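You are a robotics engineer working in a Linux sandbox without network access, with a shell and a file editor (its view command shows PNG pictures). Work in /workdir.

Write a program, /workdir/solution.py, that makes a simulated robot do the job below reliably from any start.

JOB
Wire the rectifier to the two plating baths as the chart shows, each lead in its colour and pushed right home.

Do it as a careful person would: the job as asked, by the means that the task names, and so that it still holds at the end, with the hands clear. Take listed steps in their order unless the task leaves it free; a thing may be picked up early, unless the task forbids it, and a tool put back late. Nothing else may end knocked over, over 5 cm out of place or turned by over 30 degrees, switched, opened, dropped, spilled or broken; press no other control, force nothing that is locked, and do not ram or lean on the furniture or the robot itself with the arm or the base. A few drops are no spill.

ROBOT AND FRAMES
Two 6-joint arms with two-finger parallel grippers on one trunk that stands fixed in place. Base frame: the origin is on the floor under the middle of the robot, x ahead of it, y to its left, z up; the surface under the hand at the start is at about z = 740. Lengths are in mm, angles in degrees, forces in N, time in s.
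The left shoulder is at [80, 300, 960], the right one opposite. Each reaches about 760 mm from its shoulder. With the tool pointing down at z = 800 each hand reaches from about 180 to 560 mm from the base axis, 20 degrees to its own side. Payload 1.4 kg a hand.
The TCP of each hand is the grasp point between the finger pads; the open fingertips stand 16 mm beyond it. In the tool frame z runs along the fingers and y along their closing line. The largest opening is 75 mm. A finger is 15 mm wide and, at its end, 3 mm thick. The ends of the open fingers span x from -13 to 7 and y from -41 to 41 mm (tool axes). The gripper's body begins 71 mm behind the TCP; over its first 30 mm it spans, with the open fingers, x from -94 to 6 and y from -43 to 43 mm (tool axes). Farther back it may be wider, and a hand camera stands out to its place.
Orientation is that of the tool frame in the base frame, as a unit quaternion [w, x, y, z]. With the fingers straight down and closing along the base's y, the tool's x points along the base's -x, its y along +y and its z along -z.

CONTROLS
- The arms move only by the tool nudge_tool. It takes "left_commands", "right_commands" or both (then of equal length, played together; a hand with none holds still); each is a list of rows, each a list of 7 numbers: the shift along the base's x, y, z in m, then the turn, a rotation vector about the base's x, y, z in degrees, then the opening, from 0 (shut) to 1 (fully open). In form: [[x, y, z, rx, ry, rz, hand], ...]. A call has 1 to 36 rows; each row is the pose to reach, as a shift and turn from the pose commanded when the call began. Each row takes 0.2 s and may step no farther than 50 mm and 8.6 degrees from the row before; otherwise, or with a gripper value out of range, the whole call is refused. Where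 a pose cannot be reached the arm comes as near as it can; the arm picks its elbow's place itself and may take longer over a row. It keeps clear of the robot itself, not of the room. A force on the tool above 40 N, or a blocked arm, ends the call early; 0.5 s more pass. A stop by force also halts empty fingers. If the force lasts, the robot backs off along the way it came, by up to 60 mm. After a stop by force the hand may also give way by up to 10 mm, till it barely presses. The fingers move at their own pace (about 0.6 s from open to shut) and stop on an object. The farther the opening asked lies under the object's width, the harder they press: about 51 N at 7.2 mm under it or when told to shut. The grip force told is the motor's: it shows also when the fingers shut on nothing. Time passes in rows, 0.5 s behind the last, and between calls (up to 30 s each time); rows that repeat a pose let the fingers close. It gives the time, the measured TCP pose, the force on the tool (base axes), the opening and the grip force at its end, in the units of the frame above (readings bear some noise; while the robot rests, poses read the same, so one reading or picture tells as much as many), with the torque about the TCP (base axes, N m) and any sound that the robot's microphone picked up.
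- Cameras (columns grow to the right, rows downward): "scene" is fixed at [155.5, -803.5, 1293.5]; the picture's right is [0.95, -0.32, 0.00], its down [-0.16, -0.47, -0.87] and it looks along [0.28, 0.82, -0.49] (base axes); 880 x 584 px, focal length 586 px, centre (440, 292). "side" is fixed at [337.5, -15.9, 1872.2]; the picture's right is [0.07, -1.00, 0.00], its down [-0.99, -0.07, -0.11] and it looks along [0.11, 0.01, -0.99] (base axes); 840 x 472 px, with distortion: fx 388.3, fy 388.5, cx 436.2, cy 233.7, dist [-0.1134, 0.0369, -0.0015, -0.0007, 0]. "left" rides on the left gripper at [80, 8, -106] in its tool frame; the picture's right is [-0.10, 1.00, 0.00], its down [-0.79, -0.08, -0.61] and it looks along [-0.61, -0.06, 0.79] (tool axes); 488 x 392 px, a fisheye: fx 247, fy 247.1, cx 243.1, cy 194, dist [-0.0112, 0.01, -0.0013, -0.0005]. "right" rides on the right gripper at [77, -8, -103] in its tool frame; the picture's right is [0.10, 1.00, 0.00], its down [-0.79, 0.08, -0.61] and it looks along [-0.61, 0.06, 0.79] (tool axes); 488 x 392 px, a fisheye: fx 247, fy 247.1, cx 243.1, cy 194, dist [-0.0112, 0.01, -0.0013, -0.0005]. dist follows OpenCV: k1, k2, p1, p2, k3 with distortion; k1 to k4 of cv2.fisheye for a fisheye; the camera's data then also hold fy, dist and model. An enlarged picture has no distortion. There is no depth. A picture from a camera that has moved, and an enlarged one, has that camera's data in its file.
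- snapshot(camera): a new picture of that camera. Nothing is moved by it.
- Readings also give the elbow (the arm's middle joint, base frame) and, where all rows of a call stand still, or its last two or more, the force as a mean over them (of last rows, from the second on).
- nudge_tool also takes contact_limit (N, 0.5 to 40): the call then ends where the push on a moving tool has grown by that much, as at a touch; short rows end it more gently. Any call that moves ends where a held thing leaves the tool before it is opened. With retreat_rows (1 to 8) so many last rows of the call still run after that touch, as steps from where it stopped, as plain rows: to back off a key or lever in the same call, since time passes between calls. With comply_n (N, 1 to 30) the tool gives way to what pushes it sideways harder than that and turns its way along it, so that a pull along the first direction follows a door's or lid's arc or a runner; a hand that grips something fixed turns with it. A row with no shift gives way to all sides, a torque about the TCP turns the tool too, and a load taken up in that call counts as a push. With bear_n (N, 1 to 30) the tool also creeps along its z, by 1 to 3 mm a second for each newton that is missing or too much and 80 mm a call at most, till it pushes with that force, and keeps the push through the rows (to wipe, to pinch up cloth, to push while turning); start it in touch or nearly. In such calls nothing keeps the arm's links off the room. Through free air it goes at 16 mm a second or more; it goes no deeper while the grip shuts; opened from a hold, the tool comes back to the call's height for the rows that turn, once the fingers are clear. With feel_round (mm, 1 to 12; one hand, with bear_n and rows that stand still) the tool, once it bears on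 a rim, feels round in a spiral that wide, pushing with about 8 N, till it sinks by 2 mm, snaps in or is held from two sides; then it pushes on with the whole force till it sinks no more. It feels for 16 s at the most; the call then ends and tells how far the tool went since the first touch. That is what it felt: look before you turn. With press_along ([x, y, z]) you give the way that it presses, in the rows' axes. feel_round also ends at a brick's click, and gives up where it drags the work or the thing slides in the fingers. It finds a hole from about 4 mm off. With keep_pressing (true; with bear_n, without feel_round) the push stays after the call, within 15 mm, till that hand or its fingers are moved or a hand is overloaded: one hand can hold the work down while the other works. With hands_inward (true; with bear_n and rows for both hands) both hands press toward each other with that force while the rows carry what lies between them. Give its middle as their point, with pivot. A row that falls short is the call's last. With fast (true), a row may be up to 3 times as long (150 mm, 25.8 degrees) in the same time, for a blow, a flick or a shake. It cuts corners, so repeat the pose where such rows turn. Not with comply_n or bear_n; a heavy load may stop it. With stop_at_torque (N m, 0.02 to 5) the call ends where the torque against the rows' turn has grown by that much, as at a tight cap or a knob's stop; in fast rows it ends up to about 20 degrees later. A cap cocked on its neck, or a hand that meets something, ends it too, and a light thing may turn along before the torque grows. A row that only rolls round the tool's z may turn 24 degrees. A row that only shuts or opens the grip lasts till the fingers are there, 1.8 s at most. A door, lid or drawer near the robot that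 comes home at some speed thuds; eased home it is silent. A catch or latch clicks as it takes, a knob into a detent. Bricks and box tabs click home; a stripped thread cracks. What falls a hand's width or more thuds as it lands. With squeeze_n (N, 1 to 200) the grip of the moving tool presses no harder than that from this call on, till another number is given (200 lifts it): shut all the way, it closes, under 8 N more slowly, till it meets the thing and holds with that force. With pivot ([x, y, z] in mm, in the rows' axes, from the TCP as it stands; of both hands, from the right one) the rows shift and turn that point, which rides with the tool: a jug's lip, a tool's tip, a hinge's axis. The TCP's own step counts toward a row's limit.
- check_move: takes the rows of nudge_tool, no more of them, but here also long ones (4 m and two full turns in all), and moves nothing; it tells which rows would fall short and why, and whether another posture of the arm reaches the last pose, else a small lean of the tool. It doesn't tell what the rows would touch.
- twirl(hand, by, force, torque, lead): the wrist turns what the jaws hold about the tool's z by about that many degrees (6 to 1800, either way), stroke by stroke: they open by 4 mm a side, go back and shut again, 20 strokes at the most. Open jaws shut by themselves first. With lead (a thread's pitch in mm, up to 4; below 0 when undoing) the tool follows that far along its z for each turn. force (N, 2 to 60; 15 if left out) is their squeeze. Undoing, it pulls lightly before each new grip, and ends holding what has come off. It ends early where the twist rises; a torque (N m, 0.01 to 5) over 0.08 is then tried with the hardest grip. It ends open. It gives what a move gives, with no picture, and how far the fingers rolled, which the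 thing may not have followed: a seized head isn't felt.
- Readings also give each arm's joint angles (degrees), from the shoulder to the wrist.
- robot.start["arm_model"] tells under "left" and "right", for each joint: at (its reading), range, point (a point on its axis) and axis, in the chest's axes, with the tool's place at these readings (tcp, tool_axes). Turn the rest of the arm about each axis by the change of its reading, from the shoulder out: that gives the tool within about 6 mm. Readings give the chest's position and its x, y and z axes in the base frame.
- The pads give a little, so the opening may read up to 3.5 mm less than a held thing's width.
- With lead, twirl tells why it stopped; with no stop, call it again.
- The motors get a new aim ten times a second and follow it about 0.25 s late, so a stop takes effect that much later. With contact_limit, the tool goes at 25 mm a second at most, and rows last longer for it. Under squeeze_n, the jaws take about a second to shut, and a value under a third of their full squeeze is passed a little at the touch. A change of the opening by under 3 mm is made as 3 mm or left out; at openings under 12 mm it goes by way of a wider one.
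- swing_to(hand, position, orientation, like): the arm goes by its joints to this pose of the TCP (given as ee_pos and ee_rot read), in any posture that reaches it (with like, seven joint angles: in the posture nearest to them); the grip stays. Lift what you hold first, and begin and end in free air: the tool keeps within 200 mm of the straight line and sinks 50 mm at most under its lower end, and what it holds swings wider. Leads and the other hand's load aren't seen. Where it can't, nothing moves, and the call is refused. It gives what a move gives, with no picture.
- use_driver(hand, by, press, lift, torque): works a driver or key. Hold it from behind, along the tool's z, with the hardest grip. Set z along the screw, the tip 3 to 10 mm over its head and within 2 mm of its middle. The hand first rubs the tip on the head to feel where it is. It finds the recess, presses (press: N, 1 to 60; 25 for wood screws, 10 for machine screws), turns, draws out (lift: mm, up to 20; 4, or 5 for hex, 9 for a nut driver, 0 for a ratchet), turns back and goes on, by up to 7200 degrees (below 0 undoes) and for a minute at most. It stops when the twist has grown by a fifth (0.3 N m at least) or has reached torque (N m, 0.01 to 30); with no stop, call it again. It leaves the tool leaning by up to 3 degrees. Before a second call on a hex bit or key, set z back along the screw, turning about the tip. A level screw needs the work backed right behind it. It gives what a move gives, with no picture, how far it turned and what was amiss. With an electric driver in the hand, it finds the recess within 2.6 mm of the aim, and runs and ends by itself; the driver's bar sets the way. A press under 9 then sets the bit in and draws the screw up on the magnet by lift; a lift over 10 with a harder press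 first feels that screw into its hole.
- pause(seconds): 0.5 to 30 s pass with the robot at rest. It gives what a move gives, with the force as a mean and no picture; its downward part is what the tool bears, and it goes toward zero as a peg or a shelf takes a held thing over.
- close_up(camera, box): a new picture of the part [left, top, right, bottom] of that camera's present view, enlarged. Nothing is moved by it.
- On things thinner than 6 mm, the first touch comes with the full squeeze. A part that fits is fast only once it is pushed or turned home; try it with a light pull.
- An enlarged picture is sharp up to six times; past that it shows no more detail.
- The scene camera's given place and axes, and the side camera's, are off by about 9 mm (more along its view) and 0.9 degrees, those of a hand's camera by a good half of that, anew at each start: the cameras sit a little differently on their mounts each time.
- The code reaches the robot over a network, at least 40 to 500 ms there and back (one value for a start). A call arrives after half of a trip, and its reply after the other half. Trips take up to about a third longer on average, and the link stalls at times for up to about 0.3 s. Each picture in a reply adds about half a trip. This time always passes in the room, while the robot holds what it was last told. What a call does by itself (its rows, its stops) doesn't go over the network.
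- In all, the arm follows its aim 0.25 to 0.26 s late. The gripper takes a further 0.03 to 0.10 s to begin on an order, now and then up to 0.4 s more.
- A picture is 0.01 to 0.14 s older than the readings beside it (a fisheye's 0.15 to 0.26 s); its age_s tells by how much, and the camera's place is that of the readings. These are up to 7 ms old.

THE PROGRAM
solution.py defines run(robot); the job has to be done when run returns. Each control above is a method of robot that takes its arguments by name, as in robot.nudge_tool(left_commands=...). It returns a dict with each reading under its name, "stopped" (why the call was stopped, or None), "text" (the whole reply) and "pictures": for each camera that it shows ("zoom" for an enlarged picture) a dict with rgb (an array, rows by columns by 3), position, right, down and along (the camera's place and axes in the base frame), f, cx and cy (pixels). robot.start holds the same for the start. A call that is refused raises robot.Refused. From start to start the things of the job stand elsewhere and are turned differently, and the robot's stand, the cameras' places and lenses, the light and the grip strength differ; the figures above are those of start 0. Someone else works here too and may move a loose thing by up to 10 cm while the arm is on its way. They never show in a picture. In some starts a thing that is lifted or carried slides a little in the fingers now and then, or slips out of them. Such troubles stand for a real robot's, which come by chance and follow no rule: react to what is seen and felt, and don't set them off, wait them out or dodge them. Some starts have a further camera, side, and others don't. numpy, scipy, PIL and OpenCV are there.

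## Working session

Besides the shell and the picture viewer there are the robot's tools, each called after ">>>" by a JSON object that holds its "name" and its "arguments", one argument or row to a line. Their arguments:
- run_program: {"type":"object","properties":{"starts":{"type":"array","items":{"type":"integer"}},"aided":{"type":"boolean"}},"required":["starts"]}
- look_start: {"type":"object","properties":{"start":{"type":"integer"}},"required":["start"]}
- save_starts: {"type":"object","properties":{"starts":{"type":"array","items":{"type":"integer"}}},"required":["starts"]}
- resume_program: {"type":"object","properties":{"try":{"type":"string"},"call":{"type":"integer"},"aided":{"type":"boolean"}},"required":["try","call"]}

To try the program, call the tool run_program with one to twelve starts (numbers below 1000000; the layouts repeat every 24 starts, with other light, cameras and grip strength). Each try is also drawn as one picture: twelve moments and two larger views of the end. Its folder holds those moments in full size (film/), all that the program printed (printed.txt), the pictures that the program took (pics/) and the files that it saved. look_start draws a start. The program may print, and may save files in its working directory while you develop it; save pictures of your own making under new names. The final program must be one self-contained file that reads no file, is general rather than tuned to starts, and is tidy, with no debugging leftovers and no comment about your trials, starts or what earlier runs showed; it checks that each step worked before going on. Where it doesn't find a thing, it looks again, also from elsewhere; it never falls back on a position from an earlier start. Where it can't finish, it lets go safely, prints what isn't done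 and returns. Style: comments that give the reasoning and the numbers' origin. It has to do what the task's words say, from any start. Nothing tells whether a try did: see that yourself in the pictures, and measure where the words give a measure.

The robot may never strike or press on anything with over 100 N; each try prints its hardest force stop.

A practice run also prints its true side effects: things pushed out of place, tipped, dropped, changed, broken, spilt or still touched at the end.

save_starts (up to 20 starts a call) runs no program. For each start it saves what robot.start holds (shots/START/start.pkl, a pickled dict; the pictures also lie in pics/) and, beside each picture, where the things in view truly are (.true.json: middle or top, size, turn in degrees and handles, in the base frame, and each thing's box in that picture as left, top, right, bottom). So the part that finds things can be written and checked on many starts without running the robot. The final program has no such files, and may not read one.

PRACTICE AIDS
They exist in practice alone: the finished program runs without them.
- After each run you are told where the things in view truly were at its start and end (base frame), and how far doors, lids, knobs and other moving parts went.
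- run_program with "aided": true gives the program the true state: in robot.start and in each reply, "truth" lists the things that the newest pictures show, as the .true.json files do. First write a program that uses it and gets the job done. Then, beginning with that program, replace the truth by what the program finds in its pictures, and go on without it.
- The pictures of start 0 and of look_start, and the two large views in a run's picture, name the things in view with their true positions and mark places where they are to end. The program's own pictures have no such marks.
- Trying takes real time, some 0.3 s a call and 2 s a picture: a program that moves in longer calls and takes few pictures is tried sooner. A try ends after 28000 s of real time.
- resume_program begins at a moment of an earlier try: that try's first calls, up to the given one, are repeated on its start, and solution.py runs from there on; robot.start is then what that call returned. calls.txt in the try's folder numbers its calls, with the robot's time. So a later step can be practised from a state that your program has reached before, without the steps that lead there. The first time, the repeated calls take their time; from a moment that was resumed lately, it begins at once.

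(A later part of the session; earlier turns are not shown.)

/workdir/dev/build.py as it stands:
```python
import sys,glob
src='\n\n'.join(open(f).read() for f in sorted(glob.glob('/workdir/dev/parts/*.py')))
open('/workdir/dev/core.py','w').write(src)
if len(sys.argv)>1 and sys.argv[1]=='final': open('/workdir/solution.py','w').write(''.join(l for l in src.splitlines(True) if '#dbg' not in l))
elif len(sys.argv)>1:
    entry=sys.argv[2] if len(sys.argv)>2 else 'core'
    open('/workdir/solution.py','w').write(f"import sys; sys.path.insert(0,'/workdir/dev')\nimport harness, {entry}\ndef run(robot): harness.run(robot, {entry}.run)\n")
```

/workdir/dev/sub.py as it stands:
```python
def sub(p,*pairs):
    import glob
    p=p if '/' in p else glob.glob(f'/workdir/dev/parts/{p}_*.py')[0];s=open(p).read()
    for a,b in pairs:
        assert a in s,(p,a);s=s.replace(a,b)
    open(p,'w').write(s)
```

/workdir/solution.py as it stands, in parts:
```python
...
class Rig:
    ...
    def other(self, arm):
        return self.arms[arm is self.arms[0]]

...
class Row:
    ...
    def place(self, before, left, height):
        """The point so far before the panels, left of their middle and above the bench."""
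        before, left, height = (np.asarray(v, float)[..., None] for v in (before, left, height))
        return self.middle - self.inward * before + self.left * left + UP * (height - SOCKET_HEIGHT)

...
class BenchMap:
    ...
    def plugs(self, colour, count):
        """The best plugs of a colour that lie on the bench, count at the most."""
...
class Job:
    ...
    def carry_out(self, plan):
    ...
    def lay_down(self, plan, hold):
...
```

```bash
cd /workdir; cat dev/parts/c_survey.py
```

```text
# ---------------------------------------------------------------------------------------------------
# The survey: finds the row of sockets and calibrates both arms on it
# ---------------------------------------------------------------------------------------------------
def whitened(rgb, size):
    """Each channel as a share of the pale ground within size pixels, which undoes light and colour cast."""
    size, rgb = int(size) | 1, rgb.astype(np.float32)
    dull = cv2.GaussianBlur(rgb.min(-1), (0, 0), 1 + size / 40) + 1
    ground = cv2.morphologyEx(dull, cv2.MORPH_CLOSE, np.ones((size, size), np.uint8))
    pale = (dull / ground) ** 8 * dull ** 2
    window = (2 * size + 1,) * 2
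    cast = cv2.blur((rgb + 1) * pale[..., None], window) / cv2.blur(dull * pale, window)[..., None]
    return rgb / (ground[..., None] * cast)


def colour_name(shares):
    red, green, blue = shares
    return "black" if red < 1.4 * blue + 0.1 else "red" if green - blue < 0.35 * (red - blue) else "yellow"


class Row:
    """Where the panels stand."""

    def __init__(self, x, y, heading):
        self.numbers = np.array([x, y, heading])
        self.middle = np.array([x, y, BENCH + SOCKET_HEIGHT])
        self.heading, self.inward, self.left = heading, level(heading), level(heading + 90)

    def socket(self, name):
        return self.middle + self.left * SOCKETS[name][1]

    def place(self, before, left, height):
        """The point so far before the panels, left of their middle and above the bench."""
        before, left, height = (np.asarray(v, float)[..., None] for v in (before, left, height))
        return self.middle - self.inward * before + self.left * left + UP * (height - SOCKET_HEIGHT)

    def before(self, points):
        return (self.middle - points) @ self.inward

    def leftward(self, points):
        return (points - self.middle) @ self.left


def find_discs(view):
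    """The colour and pixel of each clean ellipse on a pale ground."""
    zoom = 3    # for outlines finer than a pixel
    image = cv2.resize(whitened(view.rgb, 41), None, fx=zoom, fy=zoom, interpolation=cv2.INTER_CUBIC)
    # Red, yellow and black all lack blue. Opening the mask rids it of lettering.
    mask = cv2.morphologyEx(np.uint8(image[..., 2] < 0.6), cv2.MORPH_OPEN, round_kernel(3 * zoom))
    discs = []
    for outline in cv2.findContours(mask, cv2.RETR_LIST, cv2.CHAIN_APPROX_NONE)[0]:
        if not 40 < len(outline) < 500 or cv2.contourArea(outline, True) > 0:
            continue
        middle, axes, angle = cv2.fitEllipse(outline)
        spokes = outline[:, 0] - middle
        radii = np.linalg.norm(2 * spokes @ turn([0, 0, np.radians(angle)])[:2, :2] / np.maximum(axes, 1), axis=1)
        if axes[0] > 0.35 * axes[1] and radii.std() < 0.04:
            x, y = np.round(middle + 0.65 * spokes).astype(int).T
            discs.append((colour_name(np.median(image[y, x], 0)), (np.array(middle) + 0.5) / zoom - 0.5))
    return discs


def name_discs(view, discs, row):
    """Tells the sockets by their colours and spacing, though the camera's pose is still rough.

    Laid on the panels' plane and written as complex numbers, two discs taken for two sockets fix a
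    shift, turn and scale. The guess that brings the most other discs onto sockets wins.
    """
    spots = []
    for colour, pixel in discs:
        point = view.meet(pixel, row.middle, row.inward)
        spots.append((colour, complex(row.leftward(point), point[2]), pixel))
    best = {}
    for (colour_a, a, _), (colour_b, b, _) in itertools.combinations(spots, 2):
        for (kind_a, at_a), (kind_b, at_b) in itertools.permutations(SOCKETS.values(), 2):
            scale = (at_a - at_b) / (a - b)
            if (kind_a, kind_b) == (colour_a, colour_b) and 0.6 < abs(scale) < 1.6 and abs(np.angle(scale)) < 0.2:
                named = {name: pixel for colour, spot, pixel in spots for name, (kind, at) in SOCKETS.items()
                         if kind == colour and abs(at_a + (spot - a) * scale - at) < 7}
                best = max(best, named, key=len)
    return best if len(best) >= 4 else {}


def find_lumps(view, arm, row):
    """The colour and pixel of each thing on the bench that is as thick as a plug, not as a cord."""
    zoom = 2
    image = cv2.resize(whitened(view.rgb, 61), None, fx=zoom, fy=zoom, interpolation=cv2.INTER_CUBIC)
    points = view.meet(np.indices(view.rgb.shape[1::-1]).T, PLUG_Z * UP, UP)
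    mm_per_pixel = np.linalg.norm(points - view.place, axis=-1) / view.focal[0] / zoom
    usable = arm.sees(view, points) & (row.before(points) > 3) & (mm_per_pixel < 1.2)
    usable &= ndimage.minimum_filter(view.rgb.max(-1), 31, mode="constant") > 8     # not cut by the picture's rim
    mm_per_pixel, usable = (cv2.resize(np.float32(m), None, fx=zoom, fy=zoom) for m in (mm_per_pixel, usable))
    depth = cv2.distanceTransform(np.uint8(image[..., 2] < 0.6), cv2.DIST_L2, 0) * mm_per_pixel
    labels = ndimage.label(depth > 4.6)[0]      # two cords side by side are 4 mm deep, a plug 6 to 8
    lumps = []
    for label, box in enumerate(ndimage.find_objects(labels), 1):
        core = labels[box] == label
        if usable[box][core].min() > 0.5 and 25 < np.sum(mm_per_pixel[box][core] ** 2) < 220:
            middle = np.add(ndimage.center_of_mass(core), [box[0].start, box[1].start])[::-1]
            lumps.append((colour_name(np.median(image[box][core], 0)), (middle + 0.5) / zoom - 0.5))
    return lumps


def find_fingertips(arm, views):
    """The rays to the tips of the open fingers, which alone stay dark from picture to picture."""
    zoom, half = 6, 36
    steady = np.percentile([view.rgb.max(-1) for view in views], 75, axis=0).astype(np.float32)
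    mounted = View(arm.lens, *arm.mount)
    rays = []
    for tip in Arm.FINGERTIPS:
        x, y = np.round(mounted.project(tip)).astype(int) - half
        patch = cv2.resize(steady[y:y + 2 * half, x:x + 2 * half], None, fx=zoom, fy=zoom,
                           interpolation=cv2.INTER_CUBIC)
        labels = ndimage.label(patch < np.mean(np.percentile(patch, [2, 60])))[0]
        rows, columns = np.nonzero(labels == 1 + np.bincount(labels.ravel())[1:].argmax())
        apex = np.array([columns[rows < rows.min() + 2 * zoom].mean(), rows.min()])
        rays.append(mounted.bearing((apex + 0.5) / zoom - 0.5 + [x, y]))
    return np.array(rays)


class Survey:
    """Pictures from many postures, and the arms' errors and the row's place that explain them all.

    The sockets give scale and direction, but lie on one line; the plugs, all at one height, fix the
    turn about that line. The fingertips tie each camera to its hand.
    """

    # Poses (x, y toward the arm's own side, z, heading, tilt, roll) from which to seek the row. They
    # are well above the units, wherever these stand.
    SEEKING = ((300, 130, 950, 0, 18, 0), (300, 20, 980, 0, 15, 0), (260, 250, 960, -15, 22, 0))
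    # Poses like those of picking and plugging, with x counted from the panels.
    WORKING = ((-160, 330, 850, -45, 30, 0), (-140, 280, 825, 0, 37, 18), (-150, 280, 835, 62, 35, 0),
               (-160, 110, 850, 35, 32, 0), (-150, 60, 870, 0, 35, 0), (-140, -10, 825, 0, 37, -20),
               (-170, 0, 835, -72, 35, 0), (-200, 230, 1030, 0, 10, 0))
    NOISE = 0.4 / 247   # of a ray: 0.4 pixels

    Shot = namedtuple("Shot", "arm posture view discs marks")

    def __init__(self, rig):
        self.rig, self.shots, self.fingertips = rig, [], {}
        self.row = Row(550.0, 0.0, 0.0)     # a first guess for the fit: ahead, at the edge of reach
        self.plugs = np.zeros((0, 2))

    def run(self):
        for arm in self.rig.arms:
            arm.swing(*arm.parking())
        for arm in self.rig.arms:
            if not any(self.shoot(arm, *pose) for pose in self.SEEKING):
                raise Trouble(f"the {arm.hand} camera does not find the sockets")
            self.fit(10)
            for x, *pose in self.WORKING:
                self.shoot(arm, self.row.middle[0] + x, *pose)
            self.fingertips[arm] = find_fingertips(arm, [shot.view for shot in self.shots if shot.arm is arm])
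            arm.travel(*arm.parking())
        self.solve()
        return self.row

    def shoot(self, arm, x, y, z, heading, tilt, roll):
        tcp, tool = np.array([x, y * arm.side, z], float), attitude(heading * arm.side, tilt, roll * arm.side)
        if arm.chain.margin(tcp, tool) < 2:
            return False
        arm.travel(tcp, tool, 75)
        self.rig.rest()
        view = arm.snapshot()
        discs = find_discs(view)
        self.shots.append(self.Shot(arm, arm.posture, view, discs, name_discs(view, discs, self.row)))
        return bool(self.shots[-1].marks)

    def solve(self):
        self.fit(10)
        for gate in (10, 3):
            self.mark_sockets(gate)
            self.fit(gate)
        self.mark_plugs()
        self.fit(8)
        misses = self.fit(2)
        if np.median(misses) > 2.5:
            raise Trouble("the pictures of the sockets do not agree with each other")

    def mark_sockets(self, gate):
        for shot in self.shots:
            shot.marks.clear()
            shot.marks.update({name: pixel for colour, pixel in shot.discs for name in SOCKETS
                               if SOCKETS[name][0] == colour
                               and distance(shot.view.project(self.row.socket(name)), pixel) < gate})

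    def mark_plugs(self):
        """Groups the lumps of all pictures by place; steep views, which place them best, come first."""
        lumps = [(shot, colour, pixel, shot.view.meet(pixel, PLUG_Z * UP, UP))
                 for shot in self.shots for colour, pixel in find_lumps(shot.view, shot.arm, self.row)]
        lumps.sort(key=lambda lump: unit(lump[3] - lump[0].view.place)[2])
        plugs = []
        while lumps:
            _, kind, _, place = lumps[0]
            same = [colour == kind and np.linalg.norm(np.cross(place - point, unit(point - shot.view.place))) < 12
                    for shot, colour, _, point in lumps]
            if sum(same) >= 3:
                for shot, _, pixel, _ in itertools.compress(lumps, same):
                    shot.marks[len(plugs)] = pixel
                plugs.append(place[:2])
            lumps = [lump for lump, taken in zip(lumps, same) if not taken]
        self.plugs = np.reshape(plugs, (-1, 2))

    def fit(self, tolerance):
        """Least squares in which misses beyond tolerance (in units of noise) count less and less."""
        left, right = self.rig.arms
        shots = [shot for shot in self.shots if shot.marks]
        rays = [shot.view.bearing(list(shot.marks.values())) for shot in shots]
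        cameras = {}

        def adopt(numbers):
            left.errors, right.errors, row, plugs = np.split(numbers, np.cumsum([len(Arm.SPREAD)] * 2 + [3]))
            self.row, self.plugs = Row(*row), plugs.reshape(-1, 2)

        def misses():
            for index, (shot, seen) in enumerate(zip(shots, rays)):
                key = index, shot.arm.errors.tobytes()
                if key not in cameras:
                    cameras[key] = shot.arm.camera(shot.posture)
                place, axes = cameras[key]
                points = [self.row.socket(m) if m in SOCKETS else [*self.plugs[m], PLUG_Z] for m in shot.marks]
                # The middle of a plug's outline is only good to about 1 mm.
                noise = [[self.NOISE if m in SOCKETS else self.NOISE + 1 / distance(point, place)]
                         for m, point in zip(shot.marks, points)]
                yield (unit(points - place) @ axes - seen) / noise
            for arm, seen in self.fingertips.items():
                place, axes = arm.camera_mount()
                yield (unit(Arm.FINGERTIPS - place) @ axes - seen) / self.NOISE

        def residuals(numbers):
            adopt(numbers)
            miss = np.vstack(list(misses()))
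            size = np.sum(miss ** 2, 1, keepdims=True) / tolerance ** 2 + 1e-12
            return np.r_[(miss * np.sqrt(np.log1p(size) / size)).ravel(), left.errors, right.errors,
                         self.row.heading / 5]

        start = np.r_[left.errors, right.errors, self.row.numbers, self.plugs.ravel()]
        adopt(least_squares(residuals, start, x_scale="jac", ftol=1e-4, max_nfev=25).x)
        for shot in self.shots:
            shot.view.place, shot.view.axes = shot.arm.camera(shot.posture)
        return np.linalg.norm(np.vstack(list(misses())), axis=1)
```

```bash
cd /workdir/dev; python3 - <<'E'
from sub import sub
sub('a',('''The arms first calibrate themselves on the row of sockets and on the plugs. Then, end by end, one
hand takes a plug from behind and holds it before its socket, the other hand's camera looks on from
the side, and the plug is lined up and pushed straight in until it snaps home.
''','''The arms first calibrate themselves on the row of sockets and on the plugs. Each lead is drawn out
toward its own bath, so that the cords cannot hook into each other. Then, end by end, one hand takes
a plug from behind and holds it before its socket, the other hand's camera looks on from the side,
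and the plug is lined up and pushed straight in until it snaps home. Last, every plug is inspected.
'''))
sub('b',('''        self.torque = np.zeros(3)
''',''),
('''        self.width, self.torque = reply[self.hand + "_grip_width"], np.array(reply[self.hand + "_wrist_torque"])
''','''        self.width = reply[self.hand + "_grip_width"]
'''))
sub('g',(", self.arm.torque)  #dbg",")  #dbg"))
sub('h',('''    """Decides from the latest map of the bench which end to take next, and how."""
''','''    """Decides from the latest map of the bench which end to take next, and how.

    Costs only rank the choices. They put a plug that hangs over the edge first (-120), then drawing
    (from -80), the rectifier's sockets (-10 to 0), the baths' (20 to 30) and last a hidden plug (60).
    An awkward hold or a failed go adds a few points, enough to let a neighbour go ahead.
    """
'''),
('''        """The same for a lead that is drawn out. The leads keep their order, but come away from the panels."""
''','''        """The same for a lead that is drawn out.

        The leads keep their order, but the first go brings each nearer to the bench's middle, 90 mm
        off the panels at least, where the hand has room.
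        """
'''),
('''    def carry_out(self, plan):
''','''    def carry_out(self, plan):
        """Takes one end to its socket and checks it, or else lays it down in a better place."""
'''),
('''    def lay_down(self, plan, hold):
''','''    def lay_down(self, plan, hold):
        """Carries what is held to a bare spot; the next map shows how it has come to lie."""
'''))
E
cd ..; python3 dev/build.py final; cp solution.py dev/keep/solution_041.py; rm -rf dev/keep/parts_041; cp -r dev/parts dev/keep/parts_041; awk 'length>120{print FNR": "length}' solution.py; grep -n 'torque\|dbg\|DBG' solution.py; python3 -c "import solution"; md5sum solution.py; rm -rf __pycache__
```

```text
3dd1d5b88db9c93fd6ae04f095985f11  solution.py
```

>>> {"name": "run_program", "arguments": {
  "starts": [240,241,242,243,244,245,246,247,248,249,250,251]
}}

```text
start 240: the program ran to its end; ended at 1356 s after 676 calls; force stops 0; side effects: none; picture: runs/041_start240/film.png
truly, at the start (base frame, mm): red lead middle [512.0, 157.0, 743.0]; red plug middle [503.0, 406.0, 746.0], turned 156.0 degrees; red plug middle [505.0, -95.0, 746.0], turned -1.0 degrees; black lead middle [378.0, 120.0, 742.0]; black plug middle [388.0, 352.0, 746.0], turned 152.0 degrees; black plug middle [337.0, -119.0, 746.0], turned 95.0 degrees; yellow lead middle [501.0, 70.0, 743.0]; yellow plug middle [483.0, 312.0, 746.0], turned -31.0 degrees; yellow plug middle [484.0, -179.0, 746.0], turned 113.0 degrees; black lead middle [316.0, -136.0, 742.0]; black plug middle [289.0, 115.0, 746.0], turned 88.0 degrees; black plug middle [342.0, -387.0, 746.0], turned 78.0 degrees; red lead middle [383.0, 16.0, 743.0]; red plug middle [299.0, 231.0, 746.0], turned 28.0 degrees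; red plug middle [342.0, -223.0, 746.0], turned 71.0 degrees
truly, at the end (base frame, mm): red lead middle [403.0, 208.0, 760.0]; red plug middle [529.0, 320.0, 785.0], turned -141.0 degrees; red plug middle [529.0, 112.0, 785.0], turned 145.0 degrees; black lead middle [402.0, 143.0, 761.0]; black plug middle [529.0, 250.0, 785.0], turned -90.0 degrees; black plug middle [529.0, 56.0, 785.0], turned 134.0 degrees; yellow lead middle [398.0, -184.0, 762.0]; yellow plug middle [529.0, -112.0, 785.0], turned -44.0 degrees; yellow plug middle [529.0, -237.0, 785.0], turned 145.0 degrees; black lead middle [407.0, -183.0, 760.0]; black plug middle [529.0, -56.0, 785.0], turned 45.0 degrees; black plug middle [529.0, -295.0, 785.0], turned 72.0 degrees; red lead middle [436.0, -179.0, 759.0]; red plug middle [529.0, 0.0, 785.0], turned -56.0 degrees; red plug middle [529.0, -353.0, 785.0], turned -140.0 degrees
The yellow plug is home in temp.
The red plug is home in A+.
The black plug is home in A-.
The black plug is home in B-.
The red plug is home in B+.
The yellow plug is home in gold probe.
The black plug is home in degreasing work.
The black plug is home in gold work.
The red plug is home in degreasing anode.
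The red plug is home in gold anode.
The red plug is home in degreasing anode.
The black plug is home in degreasing work.
The red plug is home in A+.
The black plug is home in A-.
The red plug is home in B+.
The black plug is home in B-.
The yellow plug is home in temp.
The yellow plug is home in gold probe.
The black plug is home in gold work.
The red plug is home in gold anode.
All five leads are plugged in.

start 241: the program ran to its end; ended at 1940 s after 922 calls; force stops 1, the hardest at 40 N; side effects: none; picture: runs/041_start241/film.png
truly, at the start (base frame, mm): red lead middle [383.0, 166.0, 743.0]; red plug middle [325.0, 411.0, 746.0], turned -9.0 degrees; red plug middle [440.0, -79.0, 746.0], turned 84.0 degrees; black lead middle [334.0, 161.0, 742.0]; black plug middle [379.0, 409.0, 746.0], turned 89.0 degrees; black plug middle [294.0, -87.0, 746.0], turned 72.0 degrees; yellow lead middle [455.0, -87.0, 742.0]; yellow plug middle [461.0, 165.0, 746.0], turned 77.0 degrees; yellow plug middle [448.0, -339.0, 746.0], turned 92.0 degrees; black lead middle [302.0, -131.0, 743.0]; black plug middle [299.0, 120.0, 746.0], turned -89.0 degrees; black plug middle [294.0, -383.0, 746.0], turned 42.0 degrees; red lead middle [341.0, 10.0, 743.0]; red plug middle [326.0, 262.0, 746.0], turned -83.0 degrees; red plug middle [351.0, -242.0, 746.0], turned 74.0 degrees
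truly, at the end (base frame, mm): red lead middle [360.0, 239.0, 762.0]; red plug middle [479.0, 370.0, 785.0], turned -99.0 degrees; red plug middle [479.0, 162.0, 785.0], turned 128.0 degrees; black lead middle [354.0, 216.0, 759.0]; black plug middle [479.0, 300.0, 785.0], turned -43.0 degrees; black plug middle [479.0, 106.0, 785.0], turned 171.0 degrees; yellow lead middle [353.0, -133.0, 757.0]; yellow plug middle [479.0, -62.0, 785.0], turned 62.0 degrees; yellow plug middle [479.0, -187.0, 785.0], turned 126.0 degrees; black lead middle [359.0, -135.0, 767.0]; black plug middle [479.0, -245.0, 785.0], turned 79.0 degrees; black plug middle [479.0, -6.0, 785.0], turned 129.0 degrees; red lead middle [383.0, -125.0, 768.0]; red plug middle [479.0, 50.0, 785.0], turned -90.0 degrees; red plug middle [479.0, -303.0, 785.0], turned -102.0 degrees
The yellow plug is home in temp.
The red plug is home in A+.
The black plug is home in B-.
The black plug is home in A-.
Starting this step over: the right hand has no proper hold (opening 0.2 mm).
Starting this step over: the right hand has no proper hold (opening 0.7 mm).
The red plug is home in B+.
The yellow plug is home in gold probe.
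The black plug is home in degreasing work.
Starting this step over: the left hand's move ended early (stopped in row 4 (left hand): the force on the tool passed its limit at 40 N (the readings are from after the stop); the commanded pose is now the measured one).
The black plug is home in gold work.
The red plug is home in gold anode.
The red plug is home in degreasing anode.
The red plug is home in degreasing anode.
The black plug is home in degreasing work.
The red plug is home in A+.
The black plug is home in A-.
The red plug is home in B+.
The black plug is home in B-.
The yellow plug is home in temp.
The yellow plug is home in gold probe.
The black plug is home in gold work.
The red plug is home in gold anode.
All five leads are plugged in.

start 242: the program ran to its end; ended at 1177 s after 673 calls; force stops 0; side effects: none; picture: runs/041_start242/film.png
truly, at the start (base frame, mm): red lead middle [449.0, 2.0, 742.0]; red plug middle [441.0, 254.0, 746.0], turned 100.0 degrees; red plug middle [457.0, -250.0, 746.0], turned 70.0 degrees; black lead middle [358.0, 53.0, 742.0]; black plug middle [389.0, 303.0, 746.0], turned 77.0 degrees; black plug middle [327.0, -197.0, 746.0], turned 65.0 degrees; yellow lead middle [405.0, -40.0, 742.0]; yellow plug middle [407.0, 212.0, 746.0], turned 89.0 degrees; yellow plug middle [403.0, -292.0, 746.0], turned 89.0 degrees; black lead middle [306.0, -84.0, 742.0]; black plug middle [312.0, 168.0, 746.0], turned 82.0 degrees; black plug middle [300.0, -336.0, 746.0], turned 71.0 degrees; red lead middle [413.0, -262.0, 743.0]; red plug middle [397.0, -10.0, 746.0], turned -86.0 degrees; red plug middle [427.0, -513.0, 746.0], turned 66.0 degrees
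truly, at the end (base frame, mm): red lead middle [403.0, 157.0, 760.0]; red plug middle [529.0, 270.0, 785.0], turned -30.0 degrees; red plug middle [529.0, 62.0, 785.0], turned 152.0 degrees; black lead middle [407.0, -231.0, 761.0]; black plug middle [529.0, -106.0, 785.0], turned -27.0 degrees; black plug middle [529.0, -345.0, 785.0], turned -117.0 degrees; yellow lead middle [421.0, -277.0, 757.0]; yellow plug middle [529.0, -162.0, 785.0], turned -85.0 degrees; yellow plug middle [529.0, -287.0, 785.0], turned -178.0 degrees; black lead middle [402.0, 93.0, 761.0]; black plug middle [529.0, 200.0, 785.0], turned -39.0 degrees; black plug middle [529.0, 6.0, 785.0], turned -164.0 degrees; red lead middle [436.0, -226.0, 762.0]; red plug middle [529.0, -50.0, 785.0], turned -60.0 degrees; red plug middle [529.0, -403.0, 785.0], turned -90.0 degrees
The red plug is home in A+.
The yellow plug is home in temp.
Starting this step over: the right hand has no proper hold (opening 0.0 mm).
Starting this step over: the right hand has no proper hold (opening 0.8 mm).
The red plug is home in B+.
The black plug is home in B-.
The black plug is home in A-.
The yellow plug is home in gold probe.
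The black plug is home in degreasing work.
The black plug is home in gold work.
The red plug is home in degreasing anode.
The red plug is home in gold anode.
The red plug is home in degreasing anode.
The black plug is home in degreasing work.
The red plug is home in A+.
The black plug is home in A-.
The red plug is home in B+.
The black plug is home in B-.
The yellow plug is home in temp.
The yellow plug is home in gold probe.
The black plug is home in gold work.
The red plug is home in gold anode.
All five leads are plugged in.

start 243: the program ran to its end; ended at 1259 s after 725 calls; force stops 0; side effects: none; picture: runs/041_start243/film.png
truly, at the start (base frame, mm): red lead middle [416.0, 55.0, 742.0]; red plug middle [441.0, 306.0, 746.0], turned 100.0 degrees; red plug middle [396.0, -196.0, 746.0], turned 13.0 degrees; black lead middle [337.0, 125.0, 743.0]; black plug middle [376.0, 362.0, 746.0], turned 169.0 degrees; black plug middle [293.0, -114.0, 746.0], turned 161.0 degrees; yellow lead middle [329.0, 26.0, 742.0]; yellow plug middle [323.0, 278.0, 746.0], turned 95.0 degrees; yellow plug middle [335.0, -226.0, 746.0], turned 100.0 degrees; black lead middle [254.0, -150.0, 742.0]; black plug middle [258.0, 102.0, 746.0], turned 83.0 degrees; black plug middle [250.0, -402.0, 746.0], turned 71.0 degrees; red lead middle [453.0, -168.0, 742.0]; red plug middle [435.0, 83.0, 746.0], turned 105.0 degrees; red plug middle [473.0, -419.0, 746.0], turned 82.0 degrees
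truly, at the end (base frame, mm): red lead middle [386.0, -180.0, 759.0]; red plug middle [479.0, 0.0, 785.0], turned -25.0 degrees; red plug middle [479.0, -353.0, 785.0], turned 130.0 degrees; black lead middle [352.0, 145.0, 761.0]; black plug middle [479.0, 250.0, 785.0], turned -83.0 degrees; black plug middle [479.0, 56.0, 785.0], turned -170.0 degrees; yellow lead middle [354.0, -200.0, 760.0]; yellow plug middle [479.0, -112.0, 785.0], turned -22.0 degrees; yellow plug middle [479.0, -237.0, 785.0], turned 113.0 degrees; black lead middle [356.0, -180.0, 765.0]; black plug middle [479.0, -56.0, 785.0], turned -51.0 degrees; black plug middle [479.0, -295.0, 785.0], turned 45.0 degrees; red lead middle [353.0, 208.0, 760.0]; red plug middle [479.0, 320.0, 785.0], turned -26.0 degrees; red plug middle [479.0, 112.0, 785.0], turned -166.0 degrees
Starting this step over: there is no place to lay the plug down.
The red plug is home in A+.
The yellow plug is home in temp.
The black plug is home in A-.
The black plug is home in B-.
The red plug is home in B+.
The yellow plug is home in gold probe.
The black plug is home in degreasing work.
The black plug is home in gold work.
The red plug is home in degreasing anode.
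The red plug is home in gold anode.
The red plug is home in degreasing anode.
The black plug is home in degreasing work.
The red plug is home in A+.
The black plug is home in A-.
The red plug is home in B+.
The black plug is home in B-.
The yellow plug is home in temp.
The yellow plug is home in gold probe.
The black plug is home in gold work.
The red plug is home in gold anode.
All five leads are plugged in.

start 244: the program ran to its end; ended at 1153 s after 675 calls; force stops 0; side effects: none; picture: runs/041_start244/film.png
truly, at the start (base frame, mm): red lead middle [424.0, 74.0, 742.0]; red plug middle [459.0, 324.0, 746.0], turned 75.0 degrees; red plug middle [401.0, -177.0, 746.0], turned 74.0 degrees; black lead middle [296.0, 202.0, 742.0]; black plug middle [287.0, 453.0, 746.0], turned 86.0 degrees; black plug middle [305.0, -50.0, 746.0], turned 74.0 degrees; yellow lead middle [451.0, -43.0, 742.0]; yellow plug middle [462.0, 209.0, 746.0], turned 82.0 degrees; yellow plug middle [444.0, -295.0, 746.0], turned 94.0 degrees; black lead middle [240.0, -81.0, 742.0]; black plug middle [248.0, 171.0, 746.0], turned 82.0 degrees; black plug middle [231.0, -333.0, 746.0], turned 70.0 degrees; red lead middle [363.0, -38.0, 742.0]; red plug middle [345.0, 213.0, 746.0], turned 102.0 degrees; red plug middle [381.0, -290.0, 746.0], turned 73.0 degrees
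truly, at the end (base frame, mm): red lead middle [353.0, 257.0, 760.0]; red plug middle [479.0, 370.0, 785.0], turned -96.0 degrees; red plug middle [479.0, 162.0, 785.0], turned 146.0 degrees; black lead middle [352.0, 194.0, 761.0]; black plug middle [479.0, 300.0, 785.0], turned -74.0 degrees; black plug middle [479.0, 106.0, 785.0], turned 149.0 degrees; yellow lead middle [355.0, -146.0, 761.0]; yellow plug middle [479.0, -62.0, 785.0], turned 49.0 degrees; yellow plug middle [479.0, -187.0, 785.0], turned 121.0 degrees; black lead middle [357.0, -136.0, 761.0]; black plug middle [479.0, -6.0, 785.0], turned -22.0 degrees; black plug middle [479.0, -245.0, 785.0], turned 74.0 degrees; red lead middle [386.0, -129.0, 759.0]; red plug middle [479.0, 50.0, 785.0], turned 28.0 degrees; red plug middle [479.0, -303.0, 785.0], turned 27.0 degrees
The yellow plug is home in temp.
The red plug is home in A+.
The black plug is home in A-.
The black plug is home in B-.
The red plug is home in B+.
The black plug is home in degreasing work.
The yellow plug is home in gold probe.
The black plug is home in gold work.
The red plug is home in degreasing anode.
The red plug is home in gold anode.
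The red plug is home in degreasing anode.
The black plug is home in degreasing work.
The red plug is home in A+.
The black plug is home in A-.
The red plug is home in B+.
The black plug is home in B-.
The yellow plug is home in temp.
The yellow plug is home in gold probe.
The black plug is home in gold work.
The red plug is home in gold anode.
All five leads are plugged in.

start 245: the program ran to its end; ended at 1163 s after 659 calls; force stops 0; side effects: none; picture: runs/041_start245/film.png
truly, at the start (base frame, mm): red lead middle [482.0, -5.0, 742.0]; red plug middle [509.0, 246.0, 746.0], turned 92.0 degrees; red plug middle [456.0, -255.0, 746.0], turned 53.0 degrees; black lead middle [330.0, 29.0, 742.0]; black plug middle [316.0, 280.0, 746.0], turned 87.0 degrees; black plug middle [344.0, -223.0, 746.0], turned 75.0 degrees; yellow lead middle [416.0, -42.0, 742.0]; yellow plug middle [411.0, 210.0, 746.0], turned 84.0 degrees; yellow plug middle [421.0, -294.0, 746.0], turned 96.0 degrees; black lead middle [387.0, -208.0, 742.0]; black plug middle [397.0, 44.0, 746.0], turned 81.0 degrees; black plug middle [377.0, -460.0, 746.0], turned 70.0 degrees; red lead middle [498.0, -171.0, 743.0]; red plug middle [486.0, 81.0, 746.0], turned -86.0 degrees; red plug middle [509.0, -423.0, 746.0], turned 85.0 degrees
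truly, at the end (base frame, mm): red lead middle [403.0, 207.0, 760.0]; red plug middle [529.0, 320.0, 785.0], turned -165.0 degrees; red plug middle [529.0, 112.0, 785.0], turned -150.0 degrees; black lead middle [402.0, 144.0, 761.0]; black plug middle [529.0, 250.0, 785.0], turned -113.0 degrees; black plug middle [529.0, 56.0, 785.0], turned -158.0 degrees; yellow lead middle [402.0, -196.0, 760.0]; yellow plug middle [529.0, -112.0, 785.0], turned -35.0 degrees; yellow plug middle [529.0, -237.0, 785.0], turned 115.0 degrees; black lead middle [406.0, -182.0, 764.0]; black plug middle [529.0, -56.0, 785.0], turned -37.0 degrees; black plug middle [529.0, -295.0, 785.0], turned 82.0 degrees; red lead middle [436.0, -180.0, 759.0]; red plug middle [529.0, 0.0, 785.0], turned -56.0 degrees; red plug middle [529.0, -353.0, 785.0], turned 53.0 degrees
The red plug is home in A+.
The yellow plug is home in temp.
The black plug is home in B-.
The black plug is home in A-.
The red plug is home in B+.
The yellow plug is home in gold probe.
The black plug is home in degreasing work.
The black plug is home in gold work.
The red plug is home in degreasing anode.
The red plug is home in gold anode.
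The red plug is home in degreasing anode.
The black plug is home in degreasing work.
The red plug is home in A+.
The black plug is home in A-.
The red plug is home in B+.
The black plug is home in B-.
The yellow plug is home in temp.
The yellow plug is home in gold probe.
The black plug is home in gold work.
The red plug is home in gold anode.
All five leads are plugged in.

start 246: the program ran to its end; ended at 1241 s after 686 calls; force stops 0; side effects: none; picture: runs/041_start246/film.png
truly, at the start (base frame, mm): red lead middle [371.0, 51.0, 742.0]; red plug middle [339.0, 301.0, 746.0], turned 96.0 degrees; red plug middle [402.0, -199.0, 746.0], turned 79.0 degrees; black lead middle [297.0, 67.0, 742.0]; black plug middle [297.0, 319.0, 746.0], turned 84.0 degrees; black plug middle [285.0, -185.0, 746.0], turned 80.0 degrees; yellow lead middle [419.0, -49.0, 742.0]; yellow plug middle [377.0, 200.0, 746.0], turned 88.0 degrees; yellow plug middle [460.0, -297.0, 746.0], turned 102.0 degrees; black lead middle [342.0, -180.0, 742.0]; black plug middle [353.0, 72.0, 746.0], turned 79.0 degrees; black plug middle [330.0, -432.0, 746.0], turned 69.0 degrees; red lead middle [320.0, -30.0, 742.0]; red plug middle [341.0, 221.0, 746.0], turned 86.0 degrees; red plug middle [298.0, -281.0, 746.0], turned 68.0 degrees
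truly, at the end (base frame, mm): red lead middle [353.0, 207.0, 760.0]; red plug middle [479.0, 320.0, 785.0], turned -20.0 degrees; red plug middle [479.0, 112.0, 785.0], turned -132.0 degrees; black lead middle [352.0, 144.0, 761.0]; black plug middle [479.0, 250.0, 785.0], turned 2.0 degrees; black plug middle [479.0, 56.0, 785.0], turned -155.0 degrees; yellow lead middle [352.0, -195.0, 760.0]; yellow plug middle [479.0, -112.0, 785.0], turned -52.0 degrees; yellow plug middle [479.0, -237.0, 785.0], turned -159.0 degrees; black lead middle [357.0, -183.0, 759.0]; black plug middle [479.0, -56.0, 785.0], turned -22.0 degrees; black plug middle [479.0, -295.0, 785.0], turned 31.0 degrees; red lead middle [382.0, -179.0, 770.0]; red plug middle [479.0, 0.0, 785.0], turned 14.0 degrees; red plug middle [479.0, -353.0, 785.0], turned -122.0 degrees
The yellow plug is home in temp.
The red plug is home in A+.
The black plug is home in B-.
The black plug is home in A-.
The red plug is home in B+.
The yellow plug is home in gold probe.
The black plug is home in degreasing work.
The black plug is home in gold work.
The red plug is home in degreasing anode.
The red plug is home in gold anode.
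The red plug is home in degreasing anode.
The black plug is home in degreasing work.
The red plug is home in A+.
The black plug is home in A-.
The red plug is home in B+.
The black plug is home in B-.
The yellow plug is home in temp.
The yellow plug is home in gold probe.
The black plug is home in gold work.
The red plug is home in gold anode.
All five leads are plugged in.

start 247: the program ran to its end; ended at 1203 s after 658 calls; force stops 0; side effects: none; picture: runs/041_start247/film.png
truly, at the start (base frame, mm): red lead middle [409.0, 10.0, 742.0]; red plug middle [450.0, 258.0, 746.0], turned 108.0 degrees; red plug middle [382.0, -240.0, 746.0], turned 77.0 degrees; black lead middle [465.0, 24.0, 743.0]; black plug middle [392.0, 264.0, 746.0], turned -40.0 degrees; black plug middle [521.0, -222.0, 746.0], turned 71.0 degrees; yellow lead middle [430.0, -198.0, 742.0]; yellow plug middle [442.0, 55.0, 746.0], turned 76.0 degrees; yellow plug middle [431.0, -450.0, 746.0], turned 97.0 degrees; black lead middle [277.0, -128.0, 742.0]; black plug middle [280.0, 123.0, 746.0], turned 83.0 degrees; black plug middle [273.0, -380.0, 746.0], turned 71.0 degrees; red lead middle [340.0, -166.0, 742.0]; red plug middle [359.0, 85.0, 746.0], turned 94.0 degrees; red plug middle [321.0, -418.0, 746.0], turned 64.0 degrees
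truly, at the end (base frame, mm): red lead middle [403.0, 159.0, 761.0]; red plug middle [529.0, 270.0, 785.0], turned 170.0 degrees; red plug middle [529.0, 62.0, 785.0], turned 124.0 degrees; black lead middle [402.0, 95.0, 760.0]; black plug middle [529.0, 200.0, 785.0], turned 78.0 degrees; black plug middle [529.0, 6.0, 785.0], turned -135.0 degrees; yellow lead middle [432.0, -270.0, 761.0]; yellow plug middle [529.0, -162.0, 785.0], turned 16.0 degrees; yellow plug middle [529.0, -287.0, 785.0], turned 134.0 degrees; black lead middle [407.0, -234.0, 760.0]; black plug middle [529.0, -106.0, 785.0], turned 27.0 degrees; black plug middle [529.0, -345.0, 785.0], turned -99.0 degrees; red lead middle [436.0, -235.0, 760.0]; red plug middle [529.0, -50.0, 785.0], turned -32.0 degrees; red plug middle [529.0, -403.0, 785.0], turned 65.0 degrees
The yellow plug is home in temp.
The red plug is home in A+.
The black plug is home in A-.
The black plug is home in B-.
The red plug is home in B+.
The yellow plug is home in gold probe.
The black plug is home in degreasing work.
The black plug is home in gold work.
The red plug is home in degreasing anode.
The red plug is home in gold anode.
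The red plug is home in degreasing anode.
The black plug is home in degreasing work.
The red plug is home in A+.
The black plug is home in A-.
The red plug is home in B+.
The black plug is home in B-.
The yellow plug is home in temp.
The yellow plug is home in gold probe.
The black plug is home in gold work.
The red plug is home in gold anode.
All five leads are plugged in.

start 248: the program ran to its end; ended at 1222 s after 687 calls; force stops 0; side effects: none; picture: runs/041_start248/film.png
truly, at the start (base frame, mm): red lead middle [399.0, 142.0, 742.0]; red plug middle [422.0, 393.0, 746.0], turned -160.0 degrees; red plug middle [377.0, -109.0, 746.0], turned -97.0 degrees; black lead middle [292.0, 63.0, 742.0]; black plug middle [286.0, 315.0, 746.0], turned 85.0 degrees; black plug middle [297.0, -189.0, 746.0], turned 73.0 degrees; yellow lead middle [365.0, 62.0, 742.0]; yellow plug middle [324.0, 311.0, 746.0], turned 93.0 degrees; yellow plug middle [404.0, -187.0, 746.0], turned 100.0 degrees; black lead middle [266.0, -29.0, 742.0]; black plug middle [244.0, 222.0, 746.0], turned 89.0 degrees; black plug middle [287.0, -280.0, 746.0], turned 77.0 degrees; red lead middle [323.0, -53.0, 742.0]; red plug middle [311.0, 199.0, 746.0], turned 101.0 degrees; red plug middle [336.0, -305.0, 746.0], turned 71.0 degrees
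truly, at the end (base frame, mm): red lead middle [353.0, 257.0, 760.0]; red plug middle [479.0, 370.0, 785.0], turned -99.0 degrees; red plug middle [479.0, 162.0, 785.0], turned 111.0 degrees; black lead middle [352.0, 193.0, 761.0]; black plug middle [479.0, 300.0, 785.0], turned -71.0 degrees; black plug middle [479.0, 106.0, 785.0], turned 134.0 degrees; yellow lead middle [356.0, -154.0, 760.0]; yellow plug middle [479.0, -62.0, 785.0], turned -30.0 degrees; yellow plug middle [479.0, -187.0, 785.0], turned 113.0 degrees; black lead middle [356.0, -132.0, 762.0]; black plug middle [479.0, -6.0, 785.0], turned 21.0 degrees; black plug middle [479.0, -245.0, 785.0], turned 102.0 degrees; red lead middle [386.0, -129.0, 759.0]; red plug middle [479.0, 50.0, 785.0], turned 31.0 degrees; red plug middle [479.0, -303.0, 785.0], turned -59.0 degrees
The red plug is home in A+.
The yellow plug is home in temp.
The black plug is home in A-.
The black plug is home in B-.
The red plug is home in B+.
The yellow plug is home in gold probe.
The black plug is home in degreasing work.
The black plug is home in gold work.
The red plug is home in degreasing anode.
The red plug is home in gold anode.
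The red plug is home in degreasing anode.
The black plug is home in degreasing work.
The red plug is home in A+.
The black plug is home in A-.
The red plug is home in B+.
The black plug is home in B-.
The yellow plug is home in temp.
The yellow plug is home in gold probe.
The black plug is home in gold work.
The red plug is home in gold anode.
All five leads are plugged in.

start 249: the program ran to its end; ended at 1252 s after 675 calls; force stops 0; side effects: none; picture: runs/041_start249/film.png
truly, at the start (base frame, mm): red lead middle [383.0, 127.0, 742.0]; red plug middle [356.0, 378.0, 746.0], turned 97.0 degrees; red plug middle [412.0, -123.0, 746.0], turned 49.0 degrees; black lead middle [264.0, 40.0, 742.0]; black plug middle [270.0, 291.0, 746.0], turned 25.0 degrees; black plug middle [256.0, -211.0, 746.0], turned 164.0 degrees; yellow lead middle [392.0, 78.0, 744.0]; yellow plug middle [458.0, 313.0, 746.0], turned 146.0 degrees; yellow plug middle [353.0, -158.0, 746.0], turned 173.0 degrees; black lead middle [277.0, -157.0, 743.0]; black plug middle [222.0, 85.0, 746.0], turned -66.0 degrees; black plug middle [296.0, -408.0, 746.0], turned 111.0 degrees; red lead middle [426.0, -5.0, 742.0]; red plug middle [397.0, 245.0, 746.0], turned 107.0 degrees; red plug middle [459.0, -255.0, 746.0], turned 91.0 degrees
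truly, at the end (base frame, mm): red lead middle [353.0, 207.0, 760.0]; red plug middle [479.0, 320.0, 785.0], turned 110.0 degrees; red plug middle [479.0, 112.0, 785.0], turned 175.0 degrees; black lead middle [352.0, 143.0, 761.0]; black plug middle [479.0, 250.0, 785.0], turned 49.0 degrees; black plug middle [479.0, 56.0, 785.0], turned -140.0 degrees; yellow lead middle [353.0, -199.0, 760.0]; yellow plug middle [479.0, -112.0, 785.0], turned -36.0 degrees; yellow plug middle [479.0, -237.0, 785.0], turned -179.0 degrees; black lead middle [356.0, -180.0, 764.0]; black plug middle [479.0, -56.0, 785.0], turned -52.0 degrees; black plug middle [479.0, -295.0, 785.0], turned -5.0 degrees; red lead middle [386.0, -180.0, 759.0]; red plug middle [479.0, 0.0, 785.0], turned -20.0 degrees; red plug middle [479.0, -353.0, 785.0], turned -30.0 degrees
The red plug is home in A+.
The yellow plug is home in temp.
The black plug is home in A-.
The black plug is home in B-.
The red plug is home in B+.
The yellow plug is home in gold probe.
The black plug is home in degreasing work.
The black plug is home in gold work.
The red plug is home in degreasing anode.
The red plug is home in gold anode.
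The red plug is home in degreasing anode.
The black plug is home in degreasing work.
The red plug is home in A+.
The black plug is home in A-.
The red plug is home in B+.
The black plug is home in B-.
The yellow plug is home in temp.
The yellow plug is home in gold probe.
The black plug is home in gold work.
The red plug is home in gold anode.
All five leads are plugged in.

start 250: the program ran to its end; ended at 1274 s after 663 calls; force stops 0; side effects: none; picture: runs/041_start250/film.png
truly, at the start (base frame, mm): red lead middle [447.0, 75.0, 743.0]; red plug middle [354.0, 308.0, 746.0], turned 98.0 degrees; red plug middle [527.0, -163.0, 746.0], turned 10.0 degrees; black lead middle [378.0, 52.0, 743.0]; black plug middle [429.0, 298.0, 746.0], turned 87.0 degrees; black plug middle [333.0, -196.0, 746.0], turned 39.0 degrees; yellow lead middle [477.0, -43.0, 742.0]; yellow plug middle [420.0, 198.0, 749.0], turned -175.0 degrees; yellow plug middle [517.0, -290.0, 746.0], turned 26.0 degrees; black lead middle [317.0, -277.0, 742.0]; black plug middle [299.0, -25.0, 746.0], turned 85.0 degrees; black plug middle [334.0, -528.0, 746.0], turned 77.0 degrees; red lead middle [492.0, -12.0, 743.0]; red plug middle [516.0, 238.0, 746.0], turned 113.0 degrees; red plug middle [451.0, -261.0, 746.0], turned 6.0 degrees
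truly, at the end (base frame, mm): red lead middle [403.0, 159.0, 760.0]; red plug middle [529.0, 270.0, 785.0], turned -153.0 degrees; red plug middle [529.0, 62.0, 785.0], turned 159.0 degrees; black lead middle [402.0, 95.0, 761.0]; black plug middle [529.0, 200.0, 785.0], turned -96.0 degrees; black plug middle [529.0, 6.0, 785.0], turned 131.0 degrees; yellow lead middle [412.0, -262.0, 760.0]; yellow plug middle [529.0, -162.0, 785.0], turned -72.0 degrees; yellow plug middle [529.0, -287.0, 785.0], turned 104.0 degrees; black lead middle [407.0, -234.0, 761.0]; black plug middle [529.0, -106.0, 785.0], turned -62.0 degrees; black plug middle [529.0, -345.0, 785.0], turned 98.0 degrees; red lead middle [436.0, -231.0, 760.0]; red plug middle [529.0, -50.0, 785.0], turned 9.0 degrees; red plug middle [529.0, -403.0, 785.0], turned 90.0 degrees
The yellow plug is home in temp.
The red plug is home in A+.
The black plug is home in A-.
The black plug is home in B-.
The red plug is home in B+.
The black plug is home in degreasing work.
The yellow plug is home in gold probe.
The black plug is home in gold work.
The red plug is home in degreasing anode.
The red plug is home in gold anode.
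The red plug is home in degreasing anode.
The black plug is home in degreasing work.
The red plug is home in A+.
The black plug is home in A-.
The red plug is home in B+.
The black plug is home in B-.
The yellow plug is home in temp.
The yellow plug is home in gold probe.
The black plug is home in gold work.
The red plug is home in gold anode.
All five leads are plugged in.

start 251: the program ran to its end; ended at 1182 s after 671 calls; force stops 0; side effects: none; picture: runs/041_start251/film.png
truly, at the start (base frame, mm): red lead middle [379.0, 79.0, 743.0]; red plug middle [321.0, 324.0, 746.0], turned 99.0 degrees; red plug middle [443.0, -164.0, 746.0], turned -72.0 degrees; black lead middle [261.0, 40.0, 742.0]; black plug middle [240.0, 291.0, 746.0], turned 88.0 degrees; black plug middle [281.0, -211.0, 746.0], turned 77.0 degrees; yellow lead middle [440.0, -46.0, 743.0]; yellow plug middle [458.0, 199.0, 746.0], turned 116.0 degrees; yellow plug middle [426.0, -292.0, 746.0], turned -58.0 degrees; black lead middle [237.0, -178.0, 742.0]; black plug middle [225.0, 74.0, 746.0], turned 86.0 degrees; black plug middle [249.0, -430.0, 746.0], turned 75.0 degrees; red lead middle [416.0, -184.0, 743.0]; red plug middle [431.0, 62.0, 746.0], turned -81.0 degrees; red plug middle [389.0, -432.0, 746.0], turned 14.0 degrees
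truly, at the end (base frame, mm): red lead middle [353.0, 206.0, 760.0]; red plug middle [479.0, 320.0, 785.0], turned -142.0 degrees; red plug middle [479.0, 112.0, 785.0], turned 116.0 degrees; black lead middle [352.0, 143.0, 761.0]; black plug middle [479.0, 250.0, 785.0], turned -167.0 degrees; black plug middle [479.0, 56.0, 785.0], turned 136.0 degrees; yellow lead middle [353.0, -202.0, 758.0]; yellow plug middle [479.0, -112.0, 785.0], turned 64.0 degrees; yellow plug middle [479.0, -237.0, 785.0], turned 119.0 degrees; black lead middle [356.0, -182.0, 763.0]; black plug middle [479.0, -56.0, 785.0], turned -49.0 degrees; black plug middle [479.0, -295.0, 785.0], turned 140.0 degrees; red lead middle [382.0, -177.0, 764.0]; red plug middle [479.0, 0.0, 785.0], turned -90.0 degrees; red plug middle [479.0, -353.0, 785.0], turned -90.0 degrees
The yellow plug is home in temp.
The red plug is home in A+.
The black plug is home in A-.
The black plug is home in B-.
The red plug is home in B+.
The yellow plug is home in gold probe.
The black plug is home in degreasing work.
The black plug is home in gold work.
The red plug is home in degreasing anode.
The red plug is home in gold anode.
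The red plug is home in degreasing anode.
The black plug is home in degreasing work.
The red plug is home in A+.
The black plug is home in A-.
The red plug is home in B+.
The black plug is home in B-.
The yellow plug is home in temp.
The yellow plug is home in gold probe.
The black plug is home in gold work.
The red plug is home in gold anode.
All five leads are plugged in.
```

```bash
cd /workdir && md5sum solution.py dev/keep/solution_041.py && wc -l solution.py && ls runs | tail -15 && ls runs/041_start241 && cat runs/041_start241/printed.txt && grep -n -i "force\|stop" runs/041_start241/calls.txt | head -20
```

```text
3dd1d5b88db9c93fd6ae04f095985f11  solution.py
3dd1d5b88db9c93fd6ae04f095985f11  dev/keep/solution_041.py
1770 solution.py
040_start68
040_start69
040_start71
041_start240
041_start241
041_start242
041_start243
041_start244
041_start245
041_start246
041_start247
041_start248
041_start249
041_start250
041_start251
calls.txt
film
film.png
pics
printed.txt
solution.py
The yellow plug is home in temp.
The red plug is home in A+.
The black plug is home in B-.
The black plug is home in A-.
Starting this step over: the right hand has no proper hold (opening 0.2 mm).
Starting this step over: the right hand has no proper hold (opening 0.7 mm).
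The red plug is home in B+.
The yellow plug is home in gold probe.
The black plug is home in degreasing work.
Starting this step over: the left hand's move ended early (stopped in row 4 (left hand): the force on the tool passed its limit at 40 N (the readings are from after the stop); the commanded pose is now the measured one).
The black plug is home in gold work.
The red plug is home in gold anode.
The red plug is home in degreasing anode.
The red plug is home in degreasing anode.
The black plug is home in degreasing work.
The red plug is home in A+.
The black plug is home in A-.
The red plug is home in B+.
The black plug is home in B-.
The yellow plug is home in temp.
The yellow plug is home in gold probe.
The black plug is home in gold work.
The red plug is home in gold anode.
All five leads are plugged in.
```

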